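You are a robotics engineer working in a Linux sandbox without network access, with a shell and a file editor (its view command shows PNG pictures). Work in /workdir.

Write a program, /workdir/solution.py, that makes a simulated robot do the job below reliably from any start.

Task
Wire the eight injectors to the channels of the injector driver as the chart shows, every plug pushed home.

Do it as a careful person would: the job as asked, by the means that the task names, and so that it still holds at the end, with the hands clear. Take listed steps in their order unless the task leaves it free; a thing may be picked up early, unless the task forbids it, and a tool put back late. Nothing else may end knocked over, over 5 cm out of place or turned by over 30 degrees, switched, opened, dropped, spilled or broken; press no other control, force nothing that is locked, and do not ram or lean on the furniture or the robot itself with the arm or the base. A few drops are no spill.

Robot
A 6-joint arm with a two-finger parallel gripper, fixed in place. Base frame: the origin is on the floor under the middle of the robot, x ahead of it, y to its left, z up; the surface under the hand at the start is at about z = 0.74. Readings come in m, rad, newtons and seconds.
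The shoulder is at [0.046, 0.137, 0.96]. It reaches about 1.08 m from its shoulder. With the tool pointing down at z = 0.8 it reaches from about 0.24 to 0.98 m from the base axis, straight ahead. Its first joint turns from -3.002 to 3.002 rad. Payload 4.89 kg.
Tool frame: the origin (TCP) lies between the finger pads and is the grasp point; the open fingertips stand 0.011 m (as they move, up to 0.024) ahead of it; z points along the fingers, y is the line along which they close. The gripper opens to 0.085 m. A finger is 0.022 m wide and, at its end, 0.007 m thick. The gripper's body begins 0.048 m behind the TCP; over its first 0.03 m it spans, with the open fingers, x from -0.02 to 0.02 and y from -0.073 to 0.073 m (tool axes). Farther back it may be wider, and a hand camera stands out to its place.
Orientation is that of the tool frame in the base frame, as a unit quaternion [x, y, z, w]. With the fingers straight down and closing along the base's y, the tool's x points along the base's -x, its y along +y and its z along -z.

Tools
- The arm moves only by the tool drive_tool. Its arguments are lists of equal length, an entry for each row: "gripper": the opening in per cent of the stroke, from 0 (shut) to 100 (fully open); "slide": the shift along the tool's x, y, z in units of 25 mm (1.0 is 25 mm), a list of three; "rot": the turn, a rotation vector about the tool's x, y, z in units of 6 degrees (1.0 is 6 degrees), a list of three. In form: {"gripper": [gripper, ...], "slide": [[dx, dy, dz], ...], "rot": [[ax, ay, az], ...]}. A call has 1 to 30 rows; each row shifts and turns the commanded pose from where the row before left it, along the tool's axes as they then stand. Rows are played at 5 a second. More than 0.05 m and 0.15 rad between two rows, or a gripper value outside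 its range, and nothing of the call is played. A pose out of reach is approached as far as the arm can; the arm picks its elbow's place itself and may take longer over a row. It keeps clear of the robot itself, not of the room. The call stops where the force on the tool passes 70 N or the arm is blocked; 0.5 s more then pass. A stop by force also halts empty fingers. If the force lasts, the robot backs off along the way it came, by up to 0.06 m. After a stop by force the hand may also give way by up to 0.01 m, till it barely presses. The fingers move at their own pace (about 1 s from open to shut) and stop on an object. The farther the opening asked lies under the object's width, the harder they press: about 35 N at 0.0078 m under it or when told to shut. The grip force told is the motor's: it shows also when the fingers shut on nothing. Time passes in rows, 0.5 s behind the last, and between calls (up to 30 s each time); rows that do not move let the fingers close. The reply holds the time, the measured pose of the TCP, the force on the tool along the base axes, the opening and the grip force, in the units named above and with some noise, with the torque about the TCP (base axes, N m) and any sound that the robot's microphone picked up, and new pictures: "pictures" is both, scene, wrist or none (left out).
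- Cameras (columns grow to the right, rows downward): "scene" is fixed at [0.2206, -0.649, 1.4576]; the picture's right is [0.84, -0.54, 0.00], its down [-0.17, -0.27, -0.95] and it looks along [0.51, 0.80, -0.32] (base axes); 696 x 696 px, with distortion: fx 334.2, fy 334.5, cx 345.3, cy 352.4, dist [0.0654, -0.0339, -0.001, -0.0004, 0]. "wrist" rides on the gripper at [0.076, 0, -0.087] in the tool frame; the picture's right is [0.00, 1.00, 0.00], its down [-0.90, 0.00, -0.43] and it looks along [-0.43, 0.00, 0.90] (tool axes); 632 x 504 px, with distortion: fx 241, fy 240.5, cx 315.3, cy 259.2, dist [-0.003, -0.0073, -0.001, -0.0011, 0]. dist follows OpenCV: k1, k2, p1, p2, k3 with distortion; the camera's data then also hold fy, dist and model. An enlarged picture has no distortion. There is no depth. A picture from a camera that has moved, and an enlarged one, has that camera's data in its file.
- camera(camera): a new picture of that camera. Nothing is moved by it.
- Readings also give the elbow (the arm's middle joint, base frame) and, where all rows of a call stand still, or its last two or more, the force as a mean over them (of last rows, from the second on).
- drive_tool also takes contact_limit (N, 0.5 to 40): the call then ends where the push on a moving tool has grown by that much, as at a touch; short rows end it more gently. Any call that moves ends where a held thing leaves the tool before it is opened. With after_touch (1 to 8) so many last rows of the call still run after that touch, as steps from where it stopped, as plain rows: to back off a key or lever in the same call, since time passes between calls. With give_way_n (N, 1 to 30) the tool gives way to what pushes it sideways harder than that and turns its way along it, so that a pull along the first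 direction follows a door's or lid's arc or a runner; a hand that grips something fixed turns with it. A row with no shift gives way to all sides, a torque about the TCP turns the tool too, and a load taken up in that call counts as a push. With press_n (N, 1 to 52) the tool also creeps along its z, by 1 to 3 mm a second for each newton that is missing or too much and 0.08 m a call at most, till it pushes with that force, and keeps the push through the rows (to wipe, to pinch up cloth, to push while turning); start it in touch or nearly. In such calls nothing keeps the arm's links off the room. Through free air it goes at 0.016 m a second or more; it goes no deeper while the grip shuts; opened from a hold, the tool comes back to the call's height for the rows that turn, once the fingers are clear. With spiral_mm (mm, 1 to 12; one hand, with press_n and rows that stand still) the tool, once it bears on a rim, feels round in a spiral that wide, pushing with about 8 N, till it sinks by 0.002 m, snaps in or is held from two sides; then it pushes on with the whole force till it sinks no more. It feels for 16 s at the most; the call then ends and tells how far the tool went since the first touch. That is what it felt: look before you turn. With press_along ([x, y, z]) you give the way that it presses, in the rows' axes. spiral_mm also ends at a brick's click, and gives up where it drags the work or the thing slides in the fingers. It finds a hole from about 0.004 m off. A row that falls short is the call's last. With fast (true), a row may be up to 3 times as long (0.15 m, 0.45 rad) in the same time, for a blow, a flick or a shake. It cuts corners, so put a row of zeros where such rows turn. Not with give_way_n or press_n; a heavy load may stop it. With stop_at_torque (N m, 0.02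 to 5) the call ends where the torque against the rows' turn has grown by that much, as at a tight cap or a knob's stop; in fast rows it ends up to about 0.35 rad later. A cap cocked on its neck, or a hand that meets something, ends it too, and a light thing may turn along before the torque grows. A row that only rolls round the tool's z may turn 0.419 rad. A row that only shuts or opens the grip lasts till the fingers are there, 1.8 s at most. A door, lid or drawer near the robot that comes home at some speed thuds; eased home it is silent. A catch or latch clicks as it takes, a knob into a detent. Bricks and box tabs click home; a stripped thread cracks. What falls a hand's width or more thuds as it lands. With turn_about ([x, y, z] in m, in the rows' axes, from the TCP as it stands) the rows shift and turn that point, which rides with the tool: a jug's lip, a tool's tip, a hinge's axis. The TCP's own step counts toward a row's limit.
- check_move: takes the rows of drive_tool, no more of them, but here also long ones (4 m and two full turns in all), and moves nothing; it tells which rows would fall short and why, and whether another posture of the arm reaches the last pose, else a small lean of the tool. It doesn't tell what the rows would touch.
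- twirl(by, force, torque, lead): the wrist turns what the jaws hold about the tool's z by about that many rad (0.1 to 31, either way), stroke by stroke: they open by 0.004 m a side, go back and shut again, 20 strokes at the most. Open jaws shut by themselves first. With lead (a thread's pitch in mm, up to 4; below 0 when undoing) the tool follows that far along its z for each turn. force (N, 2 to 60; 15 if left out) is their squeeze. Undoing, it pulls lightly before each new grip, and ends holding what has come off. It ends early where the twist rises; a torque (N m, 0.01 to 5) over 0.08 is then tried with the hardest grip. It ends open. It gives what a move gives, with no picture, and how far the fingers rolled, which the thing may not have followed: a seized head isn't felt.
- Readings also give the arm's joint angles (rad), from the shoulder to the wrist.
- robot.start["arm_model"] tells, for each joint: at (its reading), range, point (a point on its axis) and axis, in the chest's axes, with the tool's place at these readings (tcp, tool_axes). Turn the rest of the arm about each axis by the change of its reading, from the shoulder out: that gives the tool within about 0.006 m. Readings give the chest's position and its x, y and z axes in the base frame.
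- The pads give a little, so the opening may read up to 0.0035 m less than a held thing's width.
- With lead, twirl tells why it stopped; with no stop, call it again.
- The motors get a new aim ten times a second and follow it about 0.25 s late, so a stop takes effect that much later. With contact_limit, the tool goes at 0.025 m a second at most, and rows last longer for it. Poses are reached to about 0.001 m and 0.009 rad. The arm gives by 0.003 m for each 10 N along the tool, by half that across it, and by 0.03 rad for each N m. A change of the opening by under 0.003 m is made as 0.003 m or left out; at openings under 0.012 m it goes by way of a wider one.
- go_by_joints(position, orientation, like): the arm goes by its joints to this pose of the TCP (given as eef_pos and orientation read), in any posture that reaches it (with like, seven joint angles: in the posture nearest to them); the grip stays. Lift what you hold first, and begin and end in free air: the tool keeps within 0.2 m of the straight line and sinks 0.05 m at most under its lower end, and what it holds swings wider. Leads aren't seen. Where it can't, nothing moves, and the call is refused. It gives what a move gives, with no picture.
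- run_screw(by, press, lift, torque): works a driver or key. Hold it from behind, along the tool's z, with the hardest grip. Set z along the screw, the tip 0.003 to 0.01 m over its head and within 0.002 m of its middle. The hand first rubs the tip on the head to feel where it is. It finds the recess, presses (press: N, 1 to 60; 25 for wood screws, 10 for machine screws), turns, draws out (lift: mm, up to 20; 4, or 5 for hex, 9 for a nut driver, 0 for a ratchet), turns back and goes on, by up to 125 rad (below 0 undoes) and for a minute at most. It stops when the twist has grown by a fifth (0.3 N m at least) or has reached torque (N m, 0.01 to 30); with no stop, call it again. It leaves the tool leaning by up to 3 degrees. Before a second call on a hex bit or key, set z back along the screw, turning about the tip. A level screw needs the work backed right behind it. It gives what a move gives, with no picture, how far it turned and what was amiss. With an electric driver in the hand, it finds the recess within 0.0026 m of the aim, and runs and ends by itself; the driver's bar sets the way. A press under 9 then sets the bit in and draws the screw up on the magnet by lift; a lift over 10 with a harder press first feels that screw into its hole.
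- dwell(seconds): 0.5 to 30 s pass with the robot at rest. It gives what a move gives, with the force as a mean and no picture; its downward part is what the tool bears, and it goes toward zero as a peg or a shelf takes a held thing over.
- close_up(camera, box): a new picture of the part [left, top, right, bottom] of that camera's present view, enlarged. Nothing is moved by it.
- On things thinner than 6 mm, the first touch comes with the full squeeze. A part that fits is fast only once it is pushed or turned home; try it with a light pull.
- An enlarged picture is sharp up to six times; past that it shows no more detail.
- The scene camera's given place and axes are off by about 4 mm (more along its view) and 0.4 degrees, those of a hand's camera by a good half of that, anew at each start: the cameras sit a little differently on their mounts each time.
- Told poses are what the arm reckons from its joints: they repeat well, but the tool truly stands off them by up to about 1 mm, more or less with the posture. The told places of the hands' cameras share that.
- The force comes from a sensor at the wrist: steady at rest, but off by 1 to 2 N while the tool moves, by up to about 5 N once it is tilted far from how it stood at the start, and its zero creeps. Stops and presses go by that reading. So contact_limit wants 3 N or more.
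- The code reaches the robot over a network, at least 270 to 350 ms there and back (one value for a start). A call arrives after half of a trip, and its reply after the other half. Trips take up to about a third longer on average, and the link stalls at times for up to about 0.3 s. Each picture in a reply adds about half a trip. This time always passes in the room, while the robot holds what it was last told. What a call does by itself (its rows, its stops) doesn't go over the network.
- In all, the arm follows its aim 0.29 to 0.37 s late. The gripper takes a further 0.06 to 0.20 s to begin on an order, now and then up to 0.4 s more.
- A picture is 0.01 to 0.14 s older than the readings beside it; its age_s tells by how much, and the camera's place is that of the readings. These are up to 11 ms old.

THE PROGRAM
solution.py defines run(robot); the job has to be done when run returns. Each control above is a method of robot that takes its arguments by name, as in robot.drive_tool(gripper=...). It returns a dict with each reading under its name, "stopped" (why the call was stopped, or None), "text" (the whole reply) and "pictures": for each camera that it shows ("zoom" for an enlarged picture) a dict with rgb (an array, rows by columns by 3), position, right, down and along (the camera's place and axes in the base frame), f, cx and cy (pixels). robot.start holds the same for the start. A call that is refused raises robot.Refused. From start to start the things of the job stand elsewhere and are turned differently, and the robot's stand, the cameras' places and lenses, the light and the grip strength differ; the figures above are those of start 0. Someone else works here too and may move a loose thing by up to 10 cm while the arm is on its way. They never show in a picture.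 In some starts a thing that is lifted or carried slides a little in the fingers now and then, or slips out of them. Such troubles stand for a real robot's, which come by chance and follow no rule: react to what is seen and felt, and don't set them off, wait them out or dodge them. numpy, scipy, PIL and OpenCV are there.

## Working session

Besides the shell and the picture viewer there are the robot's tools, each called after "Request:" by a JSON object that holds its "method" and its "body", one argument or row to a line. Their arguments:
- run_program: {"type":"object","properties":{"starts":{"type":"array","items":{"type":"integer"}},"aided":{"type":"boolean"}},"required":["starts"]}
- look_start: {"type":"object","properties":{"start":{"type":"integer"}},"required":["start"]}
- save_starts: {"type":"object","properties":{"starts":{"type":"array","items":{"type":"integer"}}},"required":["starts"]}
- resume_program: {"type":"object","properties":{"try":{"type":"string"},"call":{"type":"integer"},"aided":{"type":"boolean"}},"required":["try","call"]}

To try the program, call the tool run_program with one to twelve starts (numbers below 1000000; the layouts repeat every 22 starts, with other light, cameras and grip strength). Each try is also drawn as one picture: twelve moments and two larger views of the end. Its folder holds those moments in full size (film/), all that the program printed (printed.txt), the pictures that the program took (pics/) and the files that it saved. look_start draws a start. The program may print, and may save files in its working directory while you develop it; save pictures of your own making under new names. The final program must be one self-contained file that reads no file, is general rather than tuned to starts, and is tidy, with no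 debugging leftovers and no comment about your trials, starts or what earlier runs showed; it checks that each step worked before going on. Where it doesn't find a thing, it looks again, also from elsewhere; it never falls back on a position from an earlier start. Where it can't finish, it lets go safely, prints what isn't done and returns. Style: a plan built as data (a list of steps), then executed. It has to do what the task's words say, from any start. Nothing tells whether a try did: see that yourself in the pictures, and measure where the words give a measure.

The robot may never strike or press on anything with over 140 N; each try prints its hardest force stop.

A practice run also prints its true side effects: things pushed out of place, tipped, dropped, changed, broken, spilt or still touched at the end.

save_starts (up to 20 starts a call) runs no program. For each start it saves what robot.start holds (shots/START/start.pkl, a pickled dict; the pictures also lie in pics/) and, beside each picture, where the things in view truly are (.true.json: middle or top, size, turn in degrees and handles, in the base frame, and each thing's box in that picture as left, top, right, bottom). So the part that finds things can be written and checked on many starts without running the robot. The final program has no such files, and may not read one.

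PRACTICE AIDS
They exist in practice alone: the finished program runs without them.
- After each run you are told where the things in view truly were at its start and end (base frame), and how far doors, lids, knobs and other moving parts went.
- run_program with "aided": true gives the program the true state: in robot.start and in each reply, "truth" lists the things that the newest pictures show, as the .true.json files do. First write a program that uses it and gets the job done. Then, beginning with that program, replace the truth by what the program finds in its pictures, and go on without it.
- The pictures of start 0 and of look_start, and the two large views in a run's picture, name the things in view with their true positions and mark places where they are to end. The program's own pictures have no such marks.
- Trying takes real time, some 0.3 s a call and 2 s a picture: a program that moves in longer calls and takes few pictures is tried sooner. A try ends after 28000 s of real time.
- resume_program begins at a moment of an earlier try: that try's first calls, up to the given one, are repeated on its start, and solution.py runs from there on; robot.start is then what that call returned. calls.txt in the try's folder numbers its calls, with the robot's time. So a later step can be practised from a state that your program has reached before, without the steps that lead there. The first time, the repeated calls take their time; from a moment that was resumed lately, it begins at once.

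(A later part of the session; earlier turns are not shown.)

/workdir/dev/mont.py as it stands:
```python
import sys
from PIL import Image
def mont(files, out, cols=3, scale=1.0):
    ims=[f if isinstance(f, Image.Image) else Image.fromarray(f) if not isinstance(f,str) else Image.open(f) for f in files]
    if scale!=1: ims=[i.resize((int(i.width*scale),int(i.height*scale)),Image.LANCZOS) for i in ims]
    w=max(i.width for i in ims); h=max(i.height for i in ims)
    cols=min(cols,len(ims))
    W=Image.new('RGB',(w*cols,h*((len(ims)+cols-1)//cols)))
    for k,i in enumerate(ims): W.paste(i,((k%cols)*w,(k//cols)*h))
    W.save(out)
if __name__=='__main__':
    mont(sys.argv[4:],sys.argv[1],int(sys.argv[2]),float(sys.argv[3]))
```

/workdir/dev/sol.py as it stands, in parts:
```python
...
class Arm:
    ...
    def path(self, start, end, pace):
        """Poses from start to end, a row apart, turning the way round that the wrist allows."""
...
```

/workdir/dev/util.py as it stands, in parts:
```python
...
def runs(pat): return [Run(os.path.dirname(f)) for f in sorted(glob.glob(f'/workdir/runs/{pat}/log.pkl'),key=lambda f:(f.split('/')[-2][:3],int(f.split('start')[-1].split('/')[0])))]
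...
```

```bash
cd /workdir && cat src/50_bench* 
```

```text
# --------------------------------------------------------------------------- the bench

TRAVEL_HEIGHT, LOOP_ROOM = 0.21, 0.185
SURE = 0.42
HAND_BALLS = np.array([[x, side * y, z, radius] for side in (1, -1) for x, y, z, radius in (
    (0.006, 0.016, -0.016, 0.005), (-0.006, 0.016, -0.016, 0.005), (0, 0.016, 0.0, 0.011), (0, 0.028, 0.018, 0.014),
    (0, 0.040, 0.042, 0.016), (0, 0.048, 0.07, 0.02), (0, 0, 0.10, 0.04), (0, 0, 0.15, 0.042), (0, 0, 0.2, 0.045),
    (0, 0, 0.26, 0.065), (-0.08, 0.006, 0.097, 0.026))])


class Bench:
    """What is known of the workplace, and the looking that finds it out."""

    def __init__(self, arm):
        self.arm = arm
        self.rig = self.chart = self.palette = self.wiring = None
        self.seated = {}

    def over_rig(self, x, y, z, pitch=0.0, turn=0.0):
        """A pose of the hand in the rig's frame, angles in degrees."""
        return hand_pose(self.rig.to_base([x, y, z]), self.rig.heading + np.radians(turn), np.radians(pitch))

    def socket(self, kind, index):
        return Frame(self.rig.to_base(socket_place(kind, index)), self.rig.axes)

    def distance(self, points):
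        """How far the points are from the rig, the plugs in it and the chart."""
        boxes = [(self.rig, low, high) for low, high in RIG_BOXES]
        boxes += [(self.socket(*seat), (-0.036, -0.008, -0.007), (0, 0.008, 0.007)) for seat in self.seated]
        if self.chart is not None:
            boxes.append((self.chart, (0, -CHART_SIZE[1] / 2, -0.03), (CHART_SIZE[0], CHART_SIZE[1] / 2, 0.002)))
        local = [(frame.from_base(points), low, high) for frame, low, high in boxes]
        return np.min([np.linalg.norm(p - np.clip(p, low, high), axis=-1) for p, low, high in local], 0)

    def clearance(self, pose):
        return float(np.min(self.distance(pose.to_base(HAND_BALLS[:, :3])) - HAND_BALLS[:, 3]))

    def in_sight(self, view, places):
        """Whether the camera sees each place past the rig and the plugs in it."""
        places = np.atleast_2d(places)[:, None]
        return self.distance(places + np.linspace(0, 0.6, 60)[:, None] * (view.eye - places)).min(1) > 0

    def lifted(self, pose):
        """The pose at travelling height, or higher."""
        return self.arm.nearest_reached(shifted(pose, max(0.0, TABLE_Z + TRAVEL_HEIGHT - pose.origin[2]) * UP))

    def climb(self, start):
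        """Goes to start and up to travelling height, feeling for a lead that catches on the hand."""
        arm, came_from = self.arm, self.arm.aim
        side = np.sign(self.rig.from_base(start.origin)[1])
        for aside in ([0, 0, 0], [-0.02, 0.04 * side, 0], [-0.08, 0, 0]):
            low = arm.nearest_reached(shifted(start, self.rig.axes @ aside))
            if arm.move(low, self.lifted(low), contact_limit=7):
                return
            if "left the tool" in arm.hitch:
                raise Setback("the plug slipped out of the fingers")
            arm.move(shifted(arm.aim, (came_from.origin - arm.aim.origin)[2] * UP), came_from, contact_limit=12)
        raise Setback("a lead has caught on the hand")

    def leave_loops(self):
        """If the hand is low among the wired leads, takes it out sideways from under them and up."""
        x, y, z = self.rig.from_base(self.arm.aim.origin)
        wired = [SOCKET_Y[index] for kind, index in self.seated if ("flat", self.wiring[index]) in self.seated and kind == "pin"]
        if wired and -0.25 < x < 0 and z < TRAVEL_HEIGHT - 0.02:
            right, left = min(wired) - LOOP_ROOM, max(wired) + LOOP_ROOM
            if right - 0.03 < y < left + 0.03:
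                out = min(y, right) if y - right < left - y else max(y, left)
                self.climb(shifted(self.arm.aim, self.rig.axes @ [min(0.0, -0.04 - x), out - y, 0]))

    def travel(self, pose, **options):
        """Takes the empty hand to the pose, over the top of the rig and its leads."""
        arm = self.arm
        if np.linalg.norm(pose.origin - arm.aim.origin) < 0.04 and pose.ahead @ arm.aim.ahead > 0.9:
            return arm.go(pose, **options)
        self.leave_loops()
        stops = [self.lifted(end) for end in (arm.aim, pose) if end.origin[2] < TABLE_Z + TRAVEL_HEIGHT - 0.01]
        arm.go(*stops, pose, **options)

    def view_from(self, pose, points, margin=0.0):
        self.travel(self.arm.nearest_reached(pose), opening=STROKE, rest=1)
        return self.arm.look(points, margin)

    def find_rig(self):
        """Spots the driver from above, sets the camera right and measures the rig by its rings."""
        arm = self.arm
        azimuth = np.arctan2(*(arm.pose.origin - arm.shoulder)[1::-1])
        arm.go(hand_pose(arm.shoulder + 0.55 * level(azimuth) + 0.18 * UP, arm.pose.heading), opening=STROKE)
        for bearing in (np.clip(azimuth, -0.4, 0.4), 0.5, -0.2, -0.7, 1.0):
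            arm.go(hand_pose(arm.shoulder + 0.44 * level(bearing) + 0.28 * UP, bearing, 0.1), rest=1)
            view = arm.look()
            self.rig, score = spot_driver(view)
            if score > 0.33 and self.measure_rig():
                return
        raise Setback("the injector driver was not found")

    def measure_rig(self):
        arm = self.arm
        tips = [[-0.011, -0.05, -0.011], [-0.011, 0.05, -0.011], [0.011, 0, 0.012]]
        self.travel(self.over_rig(-0.13, 0, 0.08), rest=1)
        offset, found = camera_offset(arm.look(arm.pose.to_base(tips), 0.008), arm.pose, arm.width)
        if found < 0.7:
            return False
        arm.camera_offset = arm.camera_offset + offset
        arm.go(arm.nearest_reached(self.over_rig(-0.08, 0, 0.15, 35)), rest=1)
        view = arm.look([self.socket("pin", k).origin for k in (0, 7)], 0.03)
        self.rig, found = fit_rig(view, self.rig)
        bare = self.rig.to_base(grid(np.linspace(-0.08, -0.015, 10), span(0.13, 0.01), [0]))
        self.palette = Palette(np.median(sample(view.tone, view.project(bare)), 0))
        return found > 0.9

    def study_chart(self):
        """Finds the chart and reads from it which injector belongs to each channel."""
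        for x, y, z, pitch in ((0.09, 0, 0.40, 35), (0.05, 0.1, 0.36, 30), (0.05, -0.1, 0.36, 30)):
            chart, score = find_chart(self.view_from(self.over_rig(x, y, z, pitch), None), self.rig)
            if score < 0.2:
                continue
            view = self.arm.look(chart.to_base(grid([LETTER_ROW, NUMBER_ROW], CHART_Y, [0])), 0.04)
            chart, score = find_chart(view, self.rig)
            self.wiring = read_chart(view, chart)
            if self.wiring is not None:
                self.chart = chart
                return
        raise Setback("the chart could not be read")

    def spot_plugs(self, view, maps, colours, centre, radius):
        """Rough places of plug bodies that lie on the table in the view, by colour."""
        ring = 0.022 * np.array([level(angle) for angle in np.radians(np.arange(0, 360, 20))]) - 0.011 * UP
        spots = {}
        for colour in colours:
            places = blobs(view, maps[colour], centre, radius)
            on_table = sample(maps["wood"], view.project(places[:, None] + ring)).mean(1) > 0.25
            spots[colour] = places[on_table & self.in_sight(view, places)][:4]
        return {colour: places for colour, places in spots.items() if len(places)}

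    def examine(self, colour, place):
        """The plug near that place, from an enlarged picture."""
        view = self.arm.look(place, 0.05)
        plug = fit_lying_plug(view, self.palette.paint(view), colour, place)
        plug.score *= self.in_sight(view, plug.middle)[0]
        return plug

    def overlook(self, x, y):
        """A picture from above of the table round that place of the rig's frame."""
        place = self.rig.to_base([x, y, 0])
        view = self.view_from(self.over_rig(x + 0.015, y, 0.27), place, 0.17)
        return view, self.palette.paint(view), place

    def loose_plugs(self, view, maps, place, colours):
        """Yields the plugs, by kind, of each lead that shows, the lead nearest the table's front first."""
        spots = self.spot_plugs(view, maps, colours, place, 0.24)
        for colour in sorted(spots, key=lambda colour: self.rig.from_base(spots[colour][:2])[:, 0].mean()):
            plugs = {}
            for spot in spots[colour]:
                if len(plugs) < 2 and all(np.linalg.norm(spot - plug.middle) > 0.015 for plug in plugs.values()):
                    plug = self.examine(colour, spot)
                    if plug.score > SURE:
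                        plugs.setdefault(plug.shape.kind, plug)
            if plugs:
                yield plugs

    def lead_ends(self, plugs):
        """For each of a lead's plugs: how far the cord runs from it uncovered, and whether it lies apart."""
        if len(plugs) < 2:
            return [(plug, 0.0, False) for plug in plugs.values()]
        extent = [plug.frame.to_base([x, 0, 0]) for plug in plugs.values() for x in (0, -0.2)]
        view = self.arm.look(extent, 0.025)
        runs, touches = trace_lead(view, self.palette.paint(view), plugs["pin"], plugs["flat"])
        return [(plug, runs[kind], not touches) for kind, plug in plugs.items()]

    def free_place(self, view, maps, plug, channel):
        """A bare place before the driver, outside the channel, to let a lead down on by this plug."""
        side = np.sign(SOCKET_Y[channel])
        inset = 0.09 * (plug.shape.kind == "flat")
        places = grid([-0.11, -0.09, -0.13], SOCKET_Y[channel] + side * np.arange(0.06, 0.18, 0.01), [0])
        clutter = np.max([maps[other] for other in LEADS if other != plug.colour], 0)
        around = places[:, None] + grid(span(0.05, 0.003), side * (0.05 + span(0.09, 0.003)), [0.005])
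        cost = sample(clutter, view.project(self.rig.to_base(around))).mean(1)
        return places[np.argmin(cost + 0.1 * np.linalg.norm(places - places[1], axis=1))] + [0, side * inset, 0]

    def empty_seats(self):
        """Looks over the sockets that were plugged; gives those whose plug shows from nowhere."""
        missing = dict(self.seated)
        top = grid(np.linspace(-0.027, -0.006, 8), span(0.004, 0.002), [PIN.height / 2])
        for x, y in ((0.0, 0.09), (0.0, -0.09), (0.07, 0.0), (-0.04, 0.0), (0.05, 0.16), (0.05, -0.16)):
            if not missing:
                break
            view = self.view_from(self.over_rig(x, y, 0.28, -10), None)
            maps = self.palette.paint(view)
            missing = {seat: colour for seat, colour in missing.items()
                       if sample(maps[colour], view.project(self.socket(*seat).to_base(top))).mean() < 0.4}
        return list(missing)
```

```bash
cd /workdir && cat src/60_skills* src/70_job*
```

```text
# --------------------------------------------------------------------------- handling plugs

GRIP_BACK, FINGER_REACH, FINGER_ROOM = 0.018, 0.0236, 0.009
HOVER, STANDOFF, HOIST_HEIGHT = 0.06, 0.012, 0.53
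CARRY_PACE = 0.03


def raised(pose, height):
    """The pose drawn back along the fingers."""
    return shifted(pose, height * pose.axes[:, 2])


def opening_for(shape):
    return shape.width + min(FINGER_ROOM, shape.width)


class Hand:
    """Takes plugs off the table, carries them and pushes them home."""

    def __init__(self, bench):
        self.bench, self.arm = bench, bench.arm
        self.plug = self.held = None
        self.way_back = []

    def pose_for(self, target):
        """The hand's pose that puts the held plug on the target frame."""
        axes = target.axes @ self.held.axes.T
        return Frame(target.origin - axes @ self.held.origin, axes)

    def laying_pose(self, place):
        """The hand's pose that holds the plug just over a place of the rig's frame, facing the rig."""
        return self.arm.nearest_reached(self.bench.over_rig(*place[:2], FINGER_REACH + 0.011, 6))

    def gate(self, channel):
        """The low pose beside a channel where the hand is out of reach of the wired leads."""
        return self.bench.over_rig(-0.06, SOCKET_Y[channel] + 0.14 * np.sign(SOCKET_Y[channel]), 0.067, 6)

    def grasp_for(self, plug):
        """The most upright grasp that the arm reaches clear of the rig, the fingertips clear of cords."""
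        side = opening_for(plug.shape) / 2 + 0.0066
        leans = grid([6, 0, 14, 22, -8], span(28, 4), span(15, 5))
        for pitch, roll, turn in np.radians(leans[np.argsort(np.abs(leans - [6, 0, 0]) @ [1, 1.2, 1.5])]):
            pose = hand_pose(plug.frame.to_base([-GRIP_BACK, 0, 0]), plug.frame.heading + turn, pitch, roll)
            tips = pose.to_base(grid([-0.011, 0.011], [0, -side, side], [-FINGER_REACH]))[:, 2] - TABLE_Z
            lowest = 0.0007 if plug.shape is CORD else 0.0047
            pose = raised(pose, max(lowest - tips[::3].min(), 0.0007 - tips.min()) / pose.axes[2, 2])
            if all(self.arm.reaches(p) and self.arm.turns_to(p) and self.bench.clearance(p) > 0.003
                   for p in (pose, raised(pose, HOVER))):
                return pose
        raise Setback(f"the {plug.name} cannot be reached")

    def pick(self, plug):
        """Grips the plug where a close look shows it; if it is hemmed in, the cord behind it."""
        for _ in range(4):
            self.bench.travel(raised(self.grasp_for(plug), HOVER), opening=0.05, rest=1)
            expected, plug = plug, self.bench.examine(plug.colour, plug.middle)
            if plug.score < SURE or plug.shape.kind != expected.shape.kind:
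                raise Setback(f"the {expected.name} is not where it was")
            turned = abs(wrap(plug.frame.heading - expected.frame.heading))
            if np.linalg.norm(plug.middle - expected.middle) + 0.04 * turned < 0.01:
                if any(self.grip(part, self.grasp_for(part)) for part in (plug, plug.cord)):
                    return
                raise Setback(f"there is no room for the fingers at the {plug.name}")
        raise Setback(f"the looks at the {plug.name} do not agree")

    def grip(self, plug, grasp):
        """Goes down to the grasp and shuts the fingers. False if they met something on the way."""
        arm = self.arm
        arm.go(raised(grasp, 0.025), opening=opening_for(plug.shape), pace=0.02)
        arm.move(grasp, contact_limit=8)
        if np.linalg.norm(arm.pose.origin - grasp.origin) > 0.004:
            arm.move(raised(grasp, 0.025))
            return False
        arm.move(opening=0, rest=2)
        if not -0.0025 < arm.width - plug.shape.width < 0.002:
            raise Setback(f"the grip did not close on the {plug.name}")
        pitch = np.arcsin(arm.pose.axes[:, 2] @ plug.frame.ahead)
        self.plug, self.held = plug, Frame(arm.pose.from_base(plug.frame.origin) * [1, 0, 1], attitude(0, pitch))
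        self.way_back = [raised(grasp, 0.002)]
        return True

    def carry(self, *poses, **options):
        """Goes through the poses with the plug, and keeps them as the way back."""
        self.way_back += poses
        self.arm.go(*poses, **{"pace": CARRY_PACE, **options})

    def round_corner(self, height, most_lean=0):
        """The stop that takes a plug from beside the rig to its front, if it needs one."""
        x, y, _ = self.bench.rig.from_base(self.plug.middle)
        if x < -0.04 or abs(y) < 0.19:
            return []
        place, aim = self.bench.rig.to_base([-0.07, np.sign(y) * max(abs(y), 0.25), height]), self.arm.aim
        twisted = wrap(self.arm.posture(hand_pose(place, aim.heading))[1] - self.arm.posture(aim)[1])
        return [self.arm.nearest_reached(hand_pose(place, aim.heading + twisted, 0.1), most_lean)]

    def draw_to(self, place):
        """Draws the lead over the table till the held plug is low over that place."""
        self.carry(raised(self.arm.aim, 0.035), *self.round_corner(0.07), raised(self.laying_pose(place), 0.025))
        self.way_back = [self.laying_pose(place)]

    def hoist_to(self, place):
        """Lifts the lead till it hangs free of all others, and lets it down at that place."""
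        arm, low = self.arm, self.laying_pose(place)
        self.carry(raised(arm.aim, 0.03))
        self.bench.leave_loops()
        rising = [shifted(arm.aim, part * (TABLE_Z + HOIST_HEIGHT - arm.aim.origin[2]) * UP)
                  for part in np.linspace(0.2, 1, 5)]
        sinking = [shifted(low, height * UP) for height in np.linspace(0.4, 0.1, 4)]
        rising, sinking = ([arm.nearest_reached(pose, 60) for pose in poses] for poses in (rising, sinking))
        self.carry(*rising, rest=3)
        self.carry(*self.round_corner(HOIST_HEIGHT - 0.03, 60), sinking[0], rest=4)
        self.way_back = [low]
        self.carry(*sinking[1:], raised(low, 0.025), pace=0.02)

    def standoff(self, index):
        """The hand's pose that holds the plug a little before its socket."""
        shape = self.plug.shape
        socket = self.bench.socket(shape.kind, index)
        return self.pose_for(shifted(socket, -(shape.contact[0] + STANDOFF) * socket.ahead))

    def bring_to_channel(self, channel):
        """Brings the held pin plug before the channel, low and from the side."""
        self.way_back = [self.laying_pose([-0.09, SOCKET_Y[channel] + 0.06 * np.sign(SOCKET_Y[channel])])]
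        self.carry(self.bench.over_rig(-0.075, SOCKET_Y[channel], 0.06, 6), self.standoff(channel), rest=1)

    def bring_to_injector(self, channel, injector):
        """Brings the held flat plug out beside its channel, up, and over the wired leads to the injector."""
        arm, gate = self.arm, self.gate(channel)
        self.carry(raised(arm.aim, 0.035), *self.round_corner(0.07))
        self.bench.climb(gate)
        self.way_back = [self.laying_pose(self.bench.rig.from_base(gate.origin)), arm.aim]
        above = arm.nearest_reached(self.bench.over_rig(0.01, SOCKET_Y[injector], TRAVEL_HEIGHT, 6))
        self.carry(above, self.standoff(injector), rest=1)

    def line_up(self, index):
        """Measures the socket and the plug in the fingers in one picture; gives the socket's frame."""
        arm, shape = self.arm, self.plug.shape
        socket = self.bench.socket(shape.kind, index)
        view = arm.look([socket.origin, arm.pose.to_base(self.held.to_base([-0.04, 0, 0]))], 0.012)
        seen, found = fit_socket(view, socket, shape.kind, arm.pose, arm.width)
        socket = seen if found > 0.4 else socket
        self.held, found = fit_held_plug(view, arm.pose, self.held, shape)
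        if found < 0.55 or self.held.origin[0] < 0.0125 or abs(self.held.pitch + 0.1) > 0.25:
            raise Setback(f"the {self.plug.name} has shifted in the fingers")
        return socket

    def depth_in(self, socket):
        """Where the held plug's shoulder is in the socket's frame."""
        return socket.from_base(self.arm.pose.to_base(self.held.origin))

    def advance(self, socket, depth, pace):
        """Aims the plug's shoulder at that depth in the socket; gives the push that results."""
        self.arm.go(self.pose_for(shifted(socket, depth * socket.ahead)), pace=pace, rest=2)
        return -self.arm.force @ socket.ahead

    def enter(self, socket):
        """Slides the contact in, feeling for the opening if it bears; gives the socket's frame as felt."""
        arm, length = self.arm, self.plug.shape.contact[0]
        self.advance(socket, -length - 0.003, 0.005)
        if all(self.advance(socket, entered - length, 0.003) < 11 for entered in (0.005, 0.008)):
            return socket
        arm.move(rest=3, press_n=13, spiral_mm=4, press_along=(TOOL_AXES @ (socket.ahead @ arm.pose.axes)).tolist())
        arm.aim = shifted(arm.pose, -GIVE * arm.force)
        at = self.depth_in(socket)
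        if at[0] < -0.55 * length or np.hypot(*at[1:]) > 0.005:
            raise Setback(f"the {self.plug.name} missed its socket")
        return Frame(socket.to_base(at * [0, 1, 1]), socket.axes)

    def press(self, socket, clicks):
        """Pushes ever harder till a click is heard. False if the plug slides in the fingers instead."""
        for push in (22, 32, 42, 52):
            self.advance(socket, push * GIVE, 0.004)
            depth = self.depth_in(socket)[0]
            if self.arm.heard("snap") > clicks or depth > 0.003:
                break
        self.advance(socket, depth + 0.001, 0.005)
        return self.arm.heard("snap") > clicks

    def take_from_behind(self, socket):
        """Shuts the fingers on the boot of the entered plug, so that they bear on its rear face."""
        self.arm.move(opening=opening_for(self.plug.shape), rest=2)
        self.held = Frame((0.006 - FINGER_REACH) * UP + (BODY_LENGTH + 0.0115) * self.held.ahead, self.held.axes)
        self.advance(socket, -0.007, 0.01)
        self.arm.move(opening=0, rest=2)

    def push_home(self, index):
        """Pushes the held plug into its socket till it clicks, and lets go."""
        plug, clicks = self.plug, self.arm.heard("snap")
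        socket = self.enter(self.line_up(index))
        if not self.press(socket, clicks):
            self.take_from_behind(socket)
            if not self.press(socket, clicks):
                raise Setback(f"the {plug.name} did not click")
        self.bench.seated[plug.shape.kind, index] = plug.colour
        self.let_go(0.014 if plug.shape is PIN else 0.05)

    def unplug(self, channel):
        """Comes at the channel's pin plug from the side and pulls it out."""
        arm, bench = self.arm, self.bench
        plug = Plug(bench.seated["pin", channel], PIN, bench.socket("pin", channel), 1.0)
        grasp, pops = bench.over_rig(-0.022, SOCKET_Y[channel], SOCKET_XZ["pin"][1] + 0.022, 6), arm.heard("pop")
        bench.travel(arm.nearest_reached(self.gate(channel)), opening=opening_for(PIN))
        if not self.grip(plug, grasp):
            raise Setback(f"there is no room for the fingers at the {plug.name}")
        arm.move(shifted(grasp, -0.03 * bench.rig.ahead), pace=0.003, rest=1)
        if arm.heard("pop") == pops:
            self.let_go(0.014)
            raise Setback(f"the {plug.name} does not come out")
        del bench.seated["pin", channel]
        self.way_back = [self.laying_pose(bench.rig.from_base(self.gate(channel).origin))]

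    def let_go(self, lift, room=FINGER_ROOM):
        arm = self.arm
        arm.move(opening=max(arm.width, PIN.width) + room, rest=2)
        self.plug = self.held = None
        arm.move(arm.nearest_reached(raised(arm.aim, lift)))

    def lay_down(self):
        """Takes the plug back the way it came, to the last place where it can lie, and lets go."""
        arm = self.arm
        nearest = np.argmin([np.linalg.norm(pose.origin - arm.pose.origin) for pose in self.way_back])
        low, *stops = self.way_back[:nearest + 1]
        if arm.move(*stops[::-1], raised(low, 0.025), pace=CARRY_PACE):
            arm.move(low, contact_limit=6)
        self.let_go(0.03, 2 * FINGER_ROOM)

    def come_free(self):
        """Ends whatever the hand was about, so that it is empty and clear."""
        if self.plug is not None and self.arm.width > 0.002:
            self.lay_down()
        elif self.arm.opening < 0.002:
            self.let_go(0.03)


# --------------------------------------------------------------------------- the job

class Job:
    """The steps of the wiring."""

    def __init__(self, robot):
        self.arm = Arm(robot)
        self.bench = Bench(self.arm)
        self.hand = Hand(self.bench)
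        self.tries = Counter()

    def lead_options(self, channel, side):
        """Yields the loose plugs on that side of the rig, each with how well its lead would come away
        by it, whether the lead can be drawn over the table, and a free place for it."""
        bench, front, first = self.bench, None, side * SOCKET_Y[channel] > 0
        loose = [colour for colour in LEADS if colour not in bench.seated.values()]
        for x, y in ((-0.06, 0.22), (0.14, 0.31), (-0.1, 0.38)):
            view, maps, place = bench.overlook(x, side * y)
            front = front or (view, maps)
            for plugs in bench.loose_plugs(view, maps, place, loose):
                if not any(side * bench.rig.from_base(plug.middle)[1] > -0.03 for plug in plugs.values()):
                    continue
                for plug, run, apart in bench.lead_ends(plugs):
                    ahead, aside, _ = bench.rig.from_base(plug.middle)
                    merit = min(run, 0.4) + 0.1 * (plug.shape is PIN and run > 0.4) - 0.07 * self.tries[plug.name]
                    drawable = first and apart and (ahead < -0.02 or abs(aside) > 0.22)
                    yield merit, plug, drawable, bench.free_place(*front, plug, channel)
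                first = False
                if len(plugs) == 2:
                    loose.remove(plug.colour)

    def choose_plug(self, channel):
        """The first pin plug of an uncovered lead, else the plug by which a lead comes away best."""
        for side in np.sign(SOCKET_Y[channel]) * np.array([1, -1]):
            options = []
            for option in self.lead_options(channel, side):
                options.append(option)
                if option[0] > 0.45:
                    break
            if options:
                return max(options, key=lambda option: option[0])[1:]
        raise Setback("no loose lead was found")

    def plug_channel(self, channel):
        """Takes a loose lead and pushes its pin plug into the channel."""
        hand = self.hand
        if ("pin", channel) in self.bench.seated:
            return
        for _ in range(5):
            plug, drawable, place = self.choose_plug(channel)
            self.tries[plug.name] += 1
            hand.pick(plug)
            if drawable and hand.plug.shape is PIN:
                hand.draw_to([-0.075, SOCKET_Y[channel]])
            else:
                hand.hoist_to(place)
            if hand.plug.shape is PIN:
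                self.tries[plug.name] -= 1
                hand.bring_to_channel(channel)
                return hand.push_home(channel)
            hand.lay_down()
        raise Setback("no pin plug came free")

    def find_flat(self, channel):
        """The flat plug of the channel's lead, if it lies where the hand can get at it."""
        bench, side = self.bench, np.sign(SOCKET_Y[channel])
        for x, y in ((-0.08, SOCKET_Y[channel] + side * 0.12), (0.08, side * 0.3), (-0.14, SOCKET_Y[channel])):
            view, maps, place = bench.overlook(x, y)
            for plugs in bench.loose_plugs(view, maps, place, [bench.seated["pin", channel]]):
                if "flat" in plugs:
                    ahead, aside, _ = bench.rig.from_base(plugs["flat"].middle)
                    among_loops = len(bench.seated) > 1 and ahead > -0.17 and side * (aside - SOCKET_Y[channel]) < -0.02
                    return None if among_loops else plugs["flat"]
        return None

    def lay_out_again(self, channel):
        """Unplugs the channel's lead, lets it hang and come down beside the channel, and plugs it again."""
        self.hand.unplug(channel)
        self.hand.hoist_to([-0.11, SOCKET_Y[channel] + 0.08 * np.sign(SOCKET_Y[channel])])
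        self.hand.bring_to_channel(channel)
        self.hand.push_home(channel)

    def plug_injector(self, channel):
        """Pushes the flat plug of the channel's lead into the injector that the chart gives."""
        hand, injector = self.hand, self.bench.wiring[channel]
        self.plug_channel(channel)
        if ("flat", injector) in self.bench.seated:
            return
        for _ in range(4):
            self.tries[channel] += 1
            plug = self.find_flat(channel) if self.tries[channel] % 4 else None
            if plug is None:
                self.lay_out_again(channel)
                continue
            hand.pick(plug)
            if hand.plug.shape is FLAT:
                self.tries[channel] = 0
                hand.bring_to_injector(channel, injector)
                return hand.push_home(injector)
            hand.draw_to([-0.09, SOCKET_Y[channel] + 0.1 * np.sign(SOCKET_Y[channel])])
            hand.lay_down()
        raise Setback("the flat plug does not come to lie within reach")


def wiring_order(wiring):
    """The channels from the middle outwards, so that no loop hangs in the way; long crossings late."""
    sides, order = [[3, 2, 1, 0], [4, 5, 6, 7]], []
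    while any(sides):
        order.append(min(filter(None, sides), key=lambda side: abs(wiring[side[0]] - side[0])).pop(0))
    return order
```

```bash
cd /workdir && cat dev/hooks.py dev/full3.py dev/build.sh dev/util.py dev/tr.py dev/sh.py dev/t_held.py dev/t_det.py; nproc; free -g
```

```text
# ---- dev hooks
import pickle, sys, traceback
LOG = []; G = {}
TR = open('trace.txt', 'w')
def T(*a): print(f"{G['p'].t:6.1f} c{G['p'].n} p{len(LOG)-1}", *a, file=TR, flush=True)
class Proxy:
    def __init__(s, robot): s.r = robot; s.n = 0; s.start = robot.start; s.t = 0; s.last = None; G['p'] = s
    def __getattr__(s, name):
        f = getattr(s.r, name)
        def call(**k):
            s.n += 1; r = f(**k); s.t = r.get('t', s.t); s.last = r
            h = [l for l in r['text'].splitlines() if l.startswith('heard')]
            if h and name != 'drive_tool': T('   SOUND in', name, h)
            return r
        return call
def callers(n=4):
    fr = sys._getframe(2); names = []
    while fr and len(names) < n: names.append(fr.f_code.co_name); fr = fr.f_back
    return names
def R(p): return np.round(G['b'].rig.from_base(p)*1000).astype(int).tolist() if G['b'].rig else np.round(p, 3).tolist()
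def H(fr): return round(np.degrees(wrap(fr.heading - G['b'].rig.heading))) if G['b'].rig else 0
def wrapf(owner, name, after):
    f = owner[name] if isinstance(owner, dict) else getattr(owner, name)
    def g(*a, **k):
        r = f(*a, **k); after(r, *a, **k); return r
    if isinstance(owner, dict): owner[name] = g
    else: setattr(owner, name, g)
def note(**k): LOG[-1].update(k)
def a_look(v, self, points=None, margin=0.0):
    LOG.append(dict(n=self.robot.n, who=callers(5)[1:], pose=(self.pose.origin, self.pose.axes), width=self.width, offset=self.camera_offset.copy(), points=points))
wrapf(Arm, 'look', a_look)
def a_move(ok, self, *poses, **k):
    who = [w for w in callers(7)[1:] if w not in ('g', 'go', 'carry', 'travel')][0]
    h = [l for l in self.reading['text'].splitlines() if l.startswith('heard')]
    if who == 'advance' and ok and not [x for x in h if 'snap' not in x]: return
    if who in ('view_from', 'grip', 'pick', 'let_go') and ok and not h and np.linalg.norm(self.force) < 3: return
    T('   mv', who, R(self.pose.origin), H(self.pose), 'F', (self.force @ G['b'].rig.axes).round(1).tolist() if G['b'].rig else '', 'w', round(self.width*1e3, 1), *h, (self.hitch or '')[:70])
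wrapf(Arm, 'move', a_move)
wrapf(Palette, '__init__', lambda r, self, wood: setattr(self, 'wood', wood))
wrapf(Bench, '__init__', lambda r, self, arm: G.update(b=self))
wrapf(Bench, 'examine', lambda p, *a: (note(colour=p.colour, plug=(p.shape, p.frame.origin, p.frame.axes, p.score)[1:], kind=p.shape.kind, edge=p.shape is FLAT_ON_EDGE), T('  saw', p.name, 'EDGE' if p.shape is FLAT_ON_EDGE else '', R(p.middle), H(p.frame), round(p.score, 2))))
wrapf(globals(), 'trace_lead', lambda r, v, m, pin, flat: (note(colour=pin.colour, ends=[(p.frame.origin, p.frame.axes) for p in (pin, flat)]), T('  trace', pin.colour, np.round(list(r[0].values()), 3), 'touches' if r[1] else 'apart')))
wrapf(globals(), 'fit_socket', lambda r, v, s, kind, *a: T('  socket', kind, (s.from_base(r[0].origin)*1e3).round(1), round(r[1], 2)))
def a_held(r, v, hand, held, sh):
    note(held=(held.origin, held.axes), kind=sh.kind); tip = [sh.contact[0], 0, 0]
    T('  held', sh.kind, (held.origin*1e3).round(1), 'tip', ((held.from_base(r[0].to_base(tip)) - tip)*1e3).round(1), Rotation.from_matrix(held.axes.T @ r[0].axes).as_euler('ZYX', degrees=True).round(1), round(r[1], 2))
wrapf(globals(), 'fit_held_plug', a_held)
wrapf(Hand, 'advance', lambda r, self, s, d, pace: T('   adv', round(d*1e3, 1), (s.from_base(self.arm.pose.to_base(self.held.origin))*1e3).round(1), (self.arm.force @ s.axes).round(1), round(self.arm.width*1e3, 1), *[l for l in self.arm.reading['text'].splitlines() if l.startswith('heard')]))
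wrapf(Job, 'choose_plug', lambda r, self, ch: T(' chose', r[0].name, 'draw' if r[1] else 'hoist', np.round(np.array(r[2])*1e3)))
wrapf(Hand, 'grip', lambda r, self, plug, g: T('  grip', plug.name, r, R(self.arm.pose.origin), H(self.arm.pose), round(self.arm.width*1e3, 1)))
wrapf(Bench, 'empty_seats', lambda r, self: T('  EMPTY', r))
def save():
    bench = G['b']; fr = lambda f: None if f is None else (f.origin, f.axes)
    pickle.dump(dict(log=LOG, rig=fr(bench.rig), chart=fr(bench.chart), wood=getattr(bench.palette, 'wood', None)), open('log.pkl', 'wb'))
def scene(arm, point, half=0.25, tag=''):
    cam = View(arm.robot.start['pictures']['scene']); u, v = cam.project(point); r = max(58, half*cam.scale(point))
    u, v = np.clip([u, v], r, 695 - r)
    arm.robot.close_up(camera='scene', box=[int(u-r), int(v-r), int(u+r), int(v+r)])
    LOG.append(dict(n=arm.robot.n, who=['scene' + tag, '', '', ''], pose=(arm.pose.origin, arm.pose.axes), width=arm.width, offset=np.zeros(6), points=None))
FORCE = {}
_press = Hand.press
def press(self, socket, clicks):
    key = (self.plug.shape.kind, int(np.argmin(np.abs(SOCKET_Y - self.bench.rig.from_base(socket.origin)[1]))))
    if FORCE.pop(key, None):
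        T('FORCED SHOVE'); self.advance(socket, -0.002, 0.004); return self.arm.heard('snap') > clicks
    return _press(self, socket, clicks)
Hand.press = press
def run(robot):
    job = Job(Proxy(robot)); b = job.bench; bad = []
    def attempt(f, ch):
        for k in range(4):
            T('STEP', f.__name__, CHANNELS[ch])
            try: return f(ch)
            except Setback as e:
                T('SETBACK', e); bad.append(f'{f.__name__[5:9]} {CHANNELS[ch]} p{len(LOG)-1}: {str(e)[:50]}'); scene(job.arm, b.rig.to_base([-0.03, 0, 0.1]), 0.35); job.hand.come_free()
        raise Setback('gave up')
    try:
        b.find_rig(); b.study_chart()
        k = int(b.rig.origin[0]*1e4) % 4
        if TEST and k < 2: FORCE['pin', 4] = FORCE['flat', 3] = True
        if TEST and k >= 2: job.tries[5] = 3
        for ch in wiring_order(b.wiring):
            attempt(job.plug_channel, ch); attempt(job.plug_injector, ch)
        print('ALL DONE', b.empty_seats())
    except Exception: traceback.print_exc(file=TR); print(traceback.format_exc().splitlines()[-1])
    try:
        b.view_from(b.over_rig(-0.1, 0, 0.3, 20), b.rig.to_base([-0.02, 0, 0.08]), 0.2)
        scene(job.arm, b.rig.to_base([-0.03, 0, 0.1]), 0.3)
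    except Exception: traceback.print_exc(file=TR)
    print('snaps', job.arm.heard('snap'), 'pops', job.arm.heard('pop'), *bad[:4], sep='; ')
    save()
TEST = True
#!/bin/bash
# usage: dev/build.sh [extra dev files]  -> solution.py
cd /workdir; cat src/*.py "$@" > solution.py; cat src/*.py > dev/sol.py; python3 -m py_compile solution.py
import sys,pickle,glob,json,time,os
sys.path.insert(0,'/workdir/dev')
from sol import *
from mont import mont
from PIL import Image
np.set_printoptions(precision=4, suppress=True, linewidth=200)
def loadpic(png):
    d=json.load(open(png[:-4]+'.json')); d['rgb']=np.array(Image.open(png).convert('RGB')); return d
def shots(pat): return [(f.split('/')[-2],pickle.load(open(f,'rb'))) for f in sorted(glob.glob(f'/workdir/runs/{pat}/shots.pkl'))]
def dots(im,uv,col=(0,255,0),r=0):
    for u,v in np.atleast_2d(uv):
        if abs(u)<1e4 and abs(v)<1e4: cv2.circle(im,(int(round(u)),int(round(v))),r,col,-1)
    return im
class Run:
    def __init__(s,d):
        s.dir=d if d.startswith('/') else '/workdir/runs/'+d; s.name=s.dir.split('/')[-1]
        s.d=pickle.load(open(s.dir+'/log.pkl','rb')); s.log=s.d['log']; s.rig=Frame(*s.d['rig']) if s.d['rig'] else None
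        s.chart=Frame(*s.d['chart']) if s.d['chart'] else None; s._pal=None
        P=sorted((f for f in glob.glob(s.dir+'/pics/*.png') if '/000_' not in f),key=lambda f:int(f.split('/')[-1].split('_')[0]))
        for i,(e,f) in enumerate(zip(s.log,P)): e['png']=f; e['i']=i
    @property
    def pal(s):
        if s._pal is None: s._pal=Palette(s.d['wood'])
        return s._pal
    def view(s,e):
        return View(loadpic(e['png']),e['offset'])
    def bench(s):
        b=Bench(None); b.rig=s.rig; b.chart=s.chart; b.palette=s.pal; return b
def runs(pat): return [Run(os.path.dirname(f)) for f in sorted(glob.glob(f'/workdir/runs/{pat}/log.pkl'),key=lambda f:(f.split('/')[-2][:3],int(f.split('start')[-1].split('/')[0])))]
def show(r,idx,out='/workdir/pics/a.png',cols=2,scale=1.0):
    ims=[]
    for k in idx:
        rr,i=(r,k) if not isinstance(k,tuple) else k
        im=rr.view(rr.log[i]).rgb.copy(); cv2.putText(im,f"{rr.name[4:]} #{rr.log[i]['i']} {rr.log[i]['who'][0]}",(5,20),0,.7,(0,255,0),2); ims.append(im)
    mont(ims,out,cols,scale)
import sys,re
# usage: tr.py 017_5 first_pic last_pic [regex-to-keep] ; compact trace
run,a,b=sys.argv[1].replace('_','_start'),int(sys.argv[2]),int(sys.argv[3]); keep=sys.argv[4] if len(sys.argv)>4 else ''
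for l in open(f'/workdir/runs/{run}/trace.txt'):
    m=re.match(r'\s*[\d.]+ c(\d+) p(-?\d+) (.*)',l)
    if m and a<=int(m.group(2))<=b and re.search(keep,l):
        t=re.sub(r'\s+',' ',m.group(3)).replace('[ ','[').replace(' ]',']').replace(', ',',').replace(' plug','').strip()
        print(f'c{m.group(1)} p{m.group(2)} {t[:130]}')
from util import *
# usage: sh.py cols scale run:idx,idx run:idx ...
idx=[]
for a in sys.argv[3:]:
    n,l=a.split(':'); r=runs(n.replace('_','_start'))[0]; idx+=[(r,int(i)) for i in l.split(',')]
ims=[]
for r,i in idx:
    im=r.view(r.log[i]).rgb.copy()
    if im.shape[:2]!=(504,632): im=np.pad(cv2.resize(im,(504,504),interpolation=cv2.INTER_AREA),((0,0),(0,128),(0,0)))
    cv2.putText(im,f"{r.name[9:]} #{r.log[i]['i']}",(5,24),0,.8,(0,255,0),2); ims.append(im)
mont(ims,'/workdir/pics/a.png',int(sys.argv[1]),float(sys.argv[2]))
from util import *
import sol
res={'pin':[],'flat':[]}; out={'pin':[],'flat':[]}; dl={'pin':[],'flat':[]}
newz=sol.plug_zones
def oldz(shape):
    z=newz(shape); side,top=shape.width/2,shape.height/2
    rim = np.vstack([grid(np.linspace(-0.027, -0.003, 5), [-side - 0.002, side + 0.002]), grid([-0.033], [-side + MM, side - MM]), grid([0.003], [-side + MM, side - MM])])
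    z["rim above"]=np.column_stack([rim, np.full(len(rim), top - MM)]); z["rim below"]=np.column_stack([rim, np.full(len(rim), -top + MM)]); length,wide,thick=shape.contact; z["contact"]=grid(length - np.array([0.001, 0.003, 0.005]), [-wide / 3, wide / 3], [thick / 2]); z["boot"]=grid([-0.039, -0.037, -0.035], [0], [0.002]); return z
for r in runs(sys.argv[1]):
    for e in r.log:
        if 'held' not in e: continue
        v=r.view(e); hand=Frame(*e['pose']); held=Frame(*e['held']); sh=SHAPES[e['kind']]
        if r.name<'015':
            e0=r.log[e['i']-1]; v0=r.view(e0); m=r.pal.paint(v0)
            sol.plug_zones=oldz; a=fit_lying_plug(v0,m,e['colour'],np.array(e0['points'])); sol.plug_zones=newz; b=fit_lying_plug(v0,m,e['colour'],np.array(e0['points']))
            dx=a.frame.from_base(b.frame.origin)[0]; held=shifted(held,dx*held.ahead); dl[e['kind']].append((dx*1e3,b.score-a.score))
        t=time.time(); f,q=fit_held_plug(v,hand,held,sh)
        tip=f.to_base([sh.contact[0],0,0]); d=held.from_base(tip)-[sh.contact[0],0,0]
        ang=Rotation.from_matrix(held.axes.T@f.axes).as_euler('ZYX',degrees=True)
        row=[]
        for P,D in plug_outline(sh):
            px,n=v.normals(hand.to_base(f.to_base(P)),D@f.axes.T@hand.axes.T); st=span(7,.25)
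            pr=sample(v.smooth,px[:,None]+st[:,None]*n[:,None]).mean(0); g=np.linalg.norm(np.gradient(pr,axis=0),axis=1)*np.exp(-(st/7)**2)
            row.append(st[g.argmax()])
        res[e['kind']].append(row); out[e['kind']].append(np.r_[d*1e3,ang])
        if len(sys.argv)>2: print(r.name,e['i'],e['kind'],e['colour'],(d*1e3).round(1),ang.round(1),round(q,2),round(time.time()-t,2))
for k in res:
    A=np.array(res[k]); print(k,len(A),np.round(dl[k],2).T); print(' med',np.median(A,0).round(1)); print(' mad',np.median(np.abs(A-np.median(A,0)),0).round(1))
    O=np.array(out[k]); print(' pose med',np.median(O,0).round(2),'mad',np.median(np.abs(O-np.median(O,0)),0).round(2))
from util import *
for r in runs(sys.argv[1]):
    b=r.bench(); line=r.name+': '; last=None
    for e in r.log:
        if e['who'][0]=='examine':
            v=r.view(e); p=fit_lying_plug(v,r.pal.paint(v),e['colour'],e['place'])
            if e['colour']!=last: line+=f"\n   {e['colour']:7s}"; last=e['colour']
            L=r.rig.from_base(p.middle)*1e3
            line+=f" | {'edge' if p.shape is FLAT_ON_EDGE else p.shape.kind} {p.score:.2f} ({L[0]:.0f},{L[1]:.0f},{np.degrees(wrap(p.frame.heading-r.rig.heading)):.0f})"
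    print(line)
2
               total        used        free      shared  buff/cache   available
Mem:               3           0           3           0           0           3
Swap:              0           0           0
```

```bash
cd /workdir && python3 - <<'E'
import sys; sys.path.insert(0,'dev')
from util import *
for r in runs('017*'):
    print(r.name, len(r.log), [(e['i'],e['who'][0],e['who'][1]) for e in r.log[-5:]])
E
for k in 0 9 2 3; do tail -3 runs/017_start$k/trace.txt; grep -c SETBACK runs/017_start$k/trace.txt; done
```

```text
017_start0 182 [(177, 'line_up', 'push_home'), (178, 'view_from', 'empty_seats'), (179, 'view_from', 'empty_seats'), (180, 'view_from', 'run'), (181, 'scene', '')]
017_start1 172 [(167, 'examine', 'g'), (168, 'examine', 'g'), (169, 'scene', ''), (170, 'view_from', 'run'), (171, 'scene', '')]
017_start2 162 [(157, 'line_up', 'push_home'), (158, 'view_from', 'empty_seats'), (159, 'view_from', 'empty_seats'), (160, 'view_from', 'run'), (161, 'scene', '')]
017_start3 185 [(180, 'line_up', 'push_home'), (181, 'view_from', 'empty_seats'), (182, 'view_from', 'empty_seats'), (183, 'view_from', 'run'), (184, 'scene', '')]
017_start4 204 [(199, 'examine', 'g'), (200, 'examine', 'g'), (201, 'scene', ''), (202, 'view_from', 'run'), (203, 'scene', '')]
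017_start5 59 [(54, 'examine', 'g'), (55, 'line_up', 'push_home'), (56, 'scene', ''), (57, 'view_from', 'run'), (58, 'scene', '')]
017_start9 210 [(205, 'line_up', 'push_home'), (206, 'view_from', 'empty_seats'), (207, 'view_from', 'empty_seats'), (208, 'view_from', 'run'), (209, 'scene', '')]
017_start13 285 [(280, 'examine', 'g'), (281, 'examine', 'g'), (282, 'scene', ''), (283, 'view_from', 'run'), (284, 'scene', '')]
1159.6 c563 p177    adv 7.0 [ 2.2  0.3 -0.7] [-16.4   0.5   1.5] 16.9 heard: snap
1161.2 c564 p177    adv 3.2 [ 2.2  0.3 -0.7] [-5.5  1.6  0.4] 16.9
1169.2 c570 p179   EMPTY []
1
 947.6 c514 p205    adv 7.0 [ 0.9 -0.2 -0.2] [-19.4  -2.2   2.1] 16.8 heard: snap
 949.4 c515 p205    adv 1.9 [ 0.9 -0.2 -0.4] [-2.6 -3.4 -0.1] 16.8
 957.1 c521 p207   EMPTY []
3
1005.2 c491 p157    adv 13.4 [ 3.7  0.2 -0.2] [-25.    0.5   4.2] 16.8 heard: snap
1007.1 c492 p157    adv 4.7 [ 3.8  0.2 -0.2] [ 4.5 -0.1 -0.5] 16.8
1014.9 c498 p159   EMPTY []
4
1156.5 c540 p180    adv 7.0 [ 0.9  0.3 -0. ] [-19.9   0.7   2.3] 16.8 heard: snap
1158.4 c541 p180    adv 1.9 [ 1.   0.4 -0. ] [-3.8  0.5  0.1] 16.8
1166.0 c547 p182   EMPTY []
0
```

```bash
cd /workdir && python3 dev/sh.py 2 1.0 017_0:180,181 017_2:160,161
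```

```text
(no output)
```

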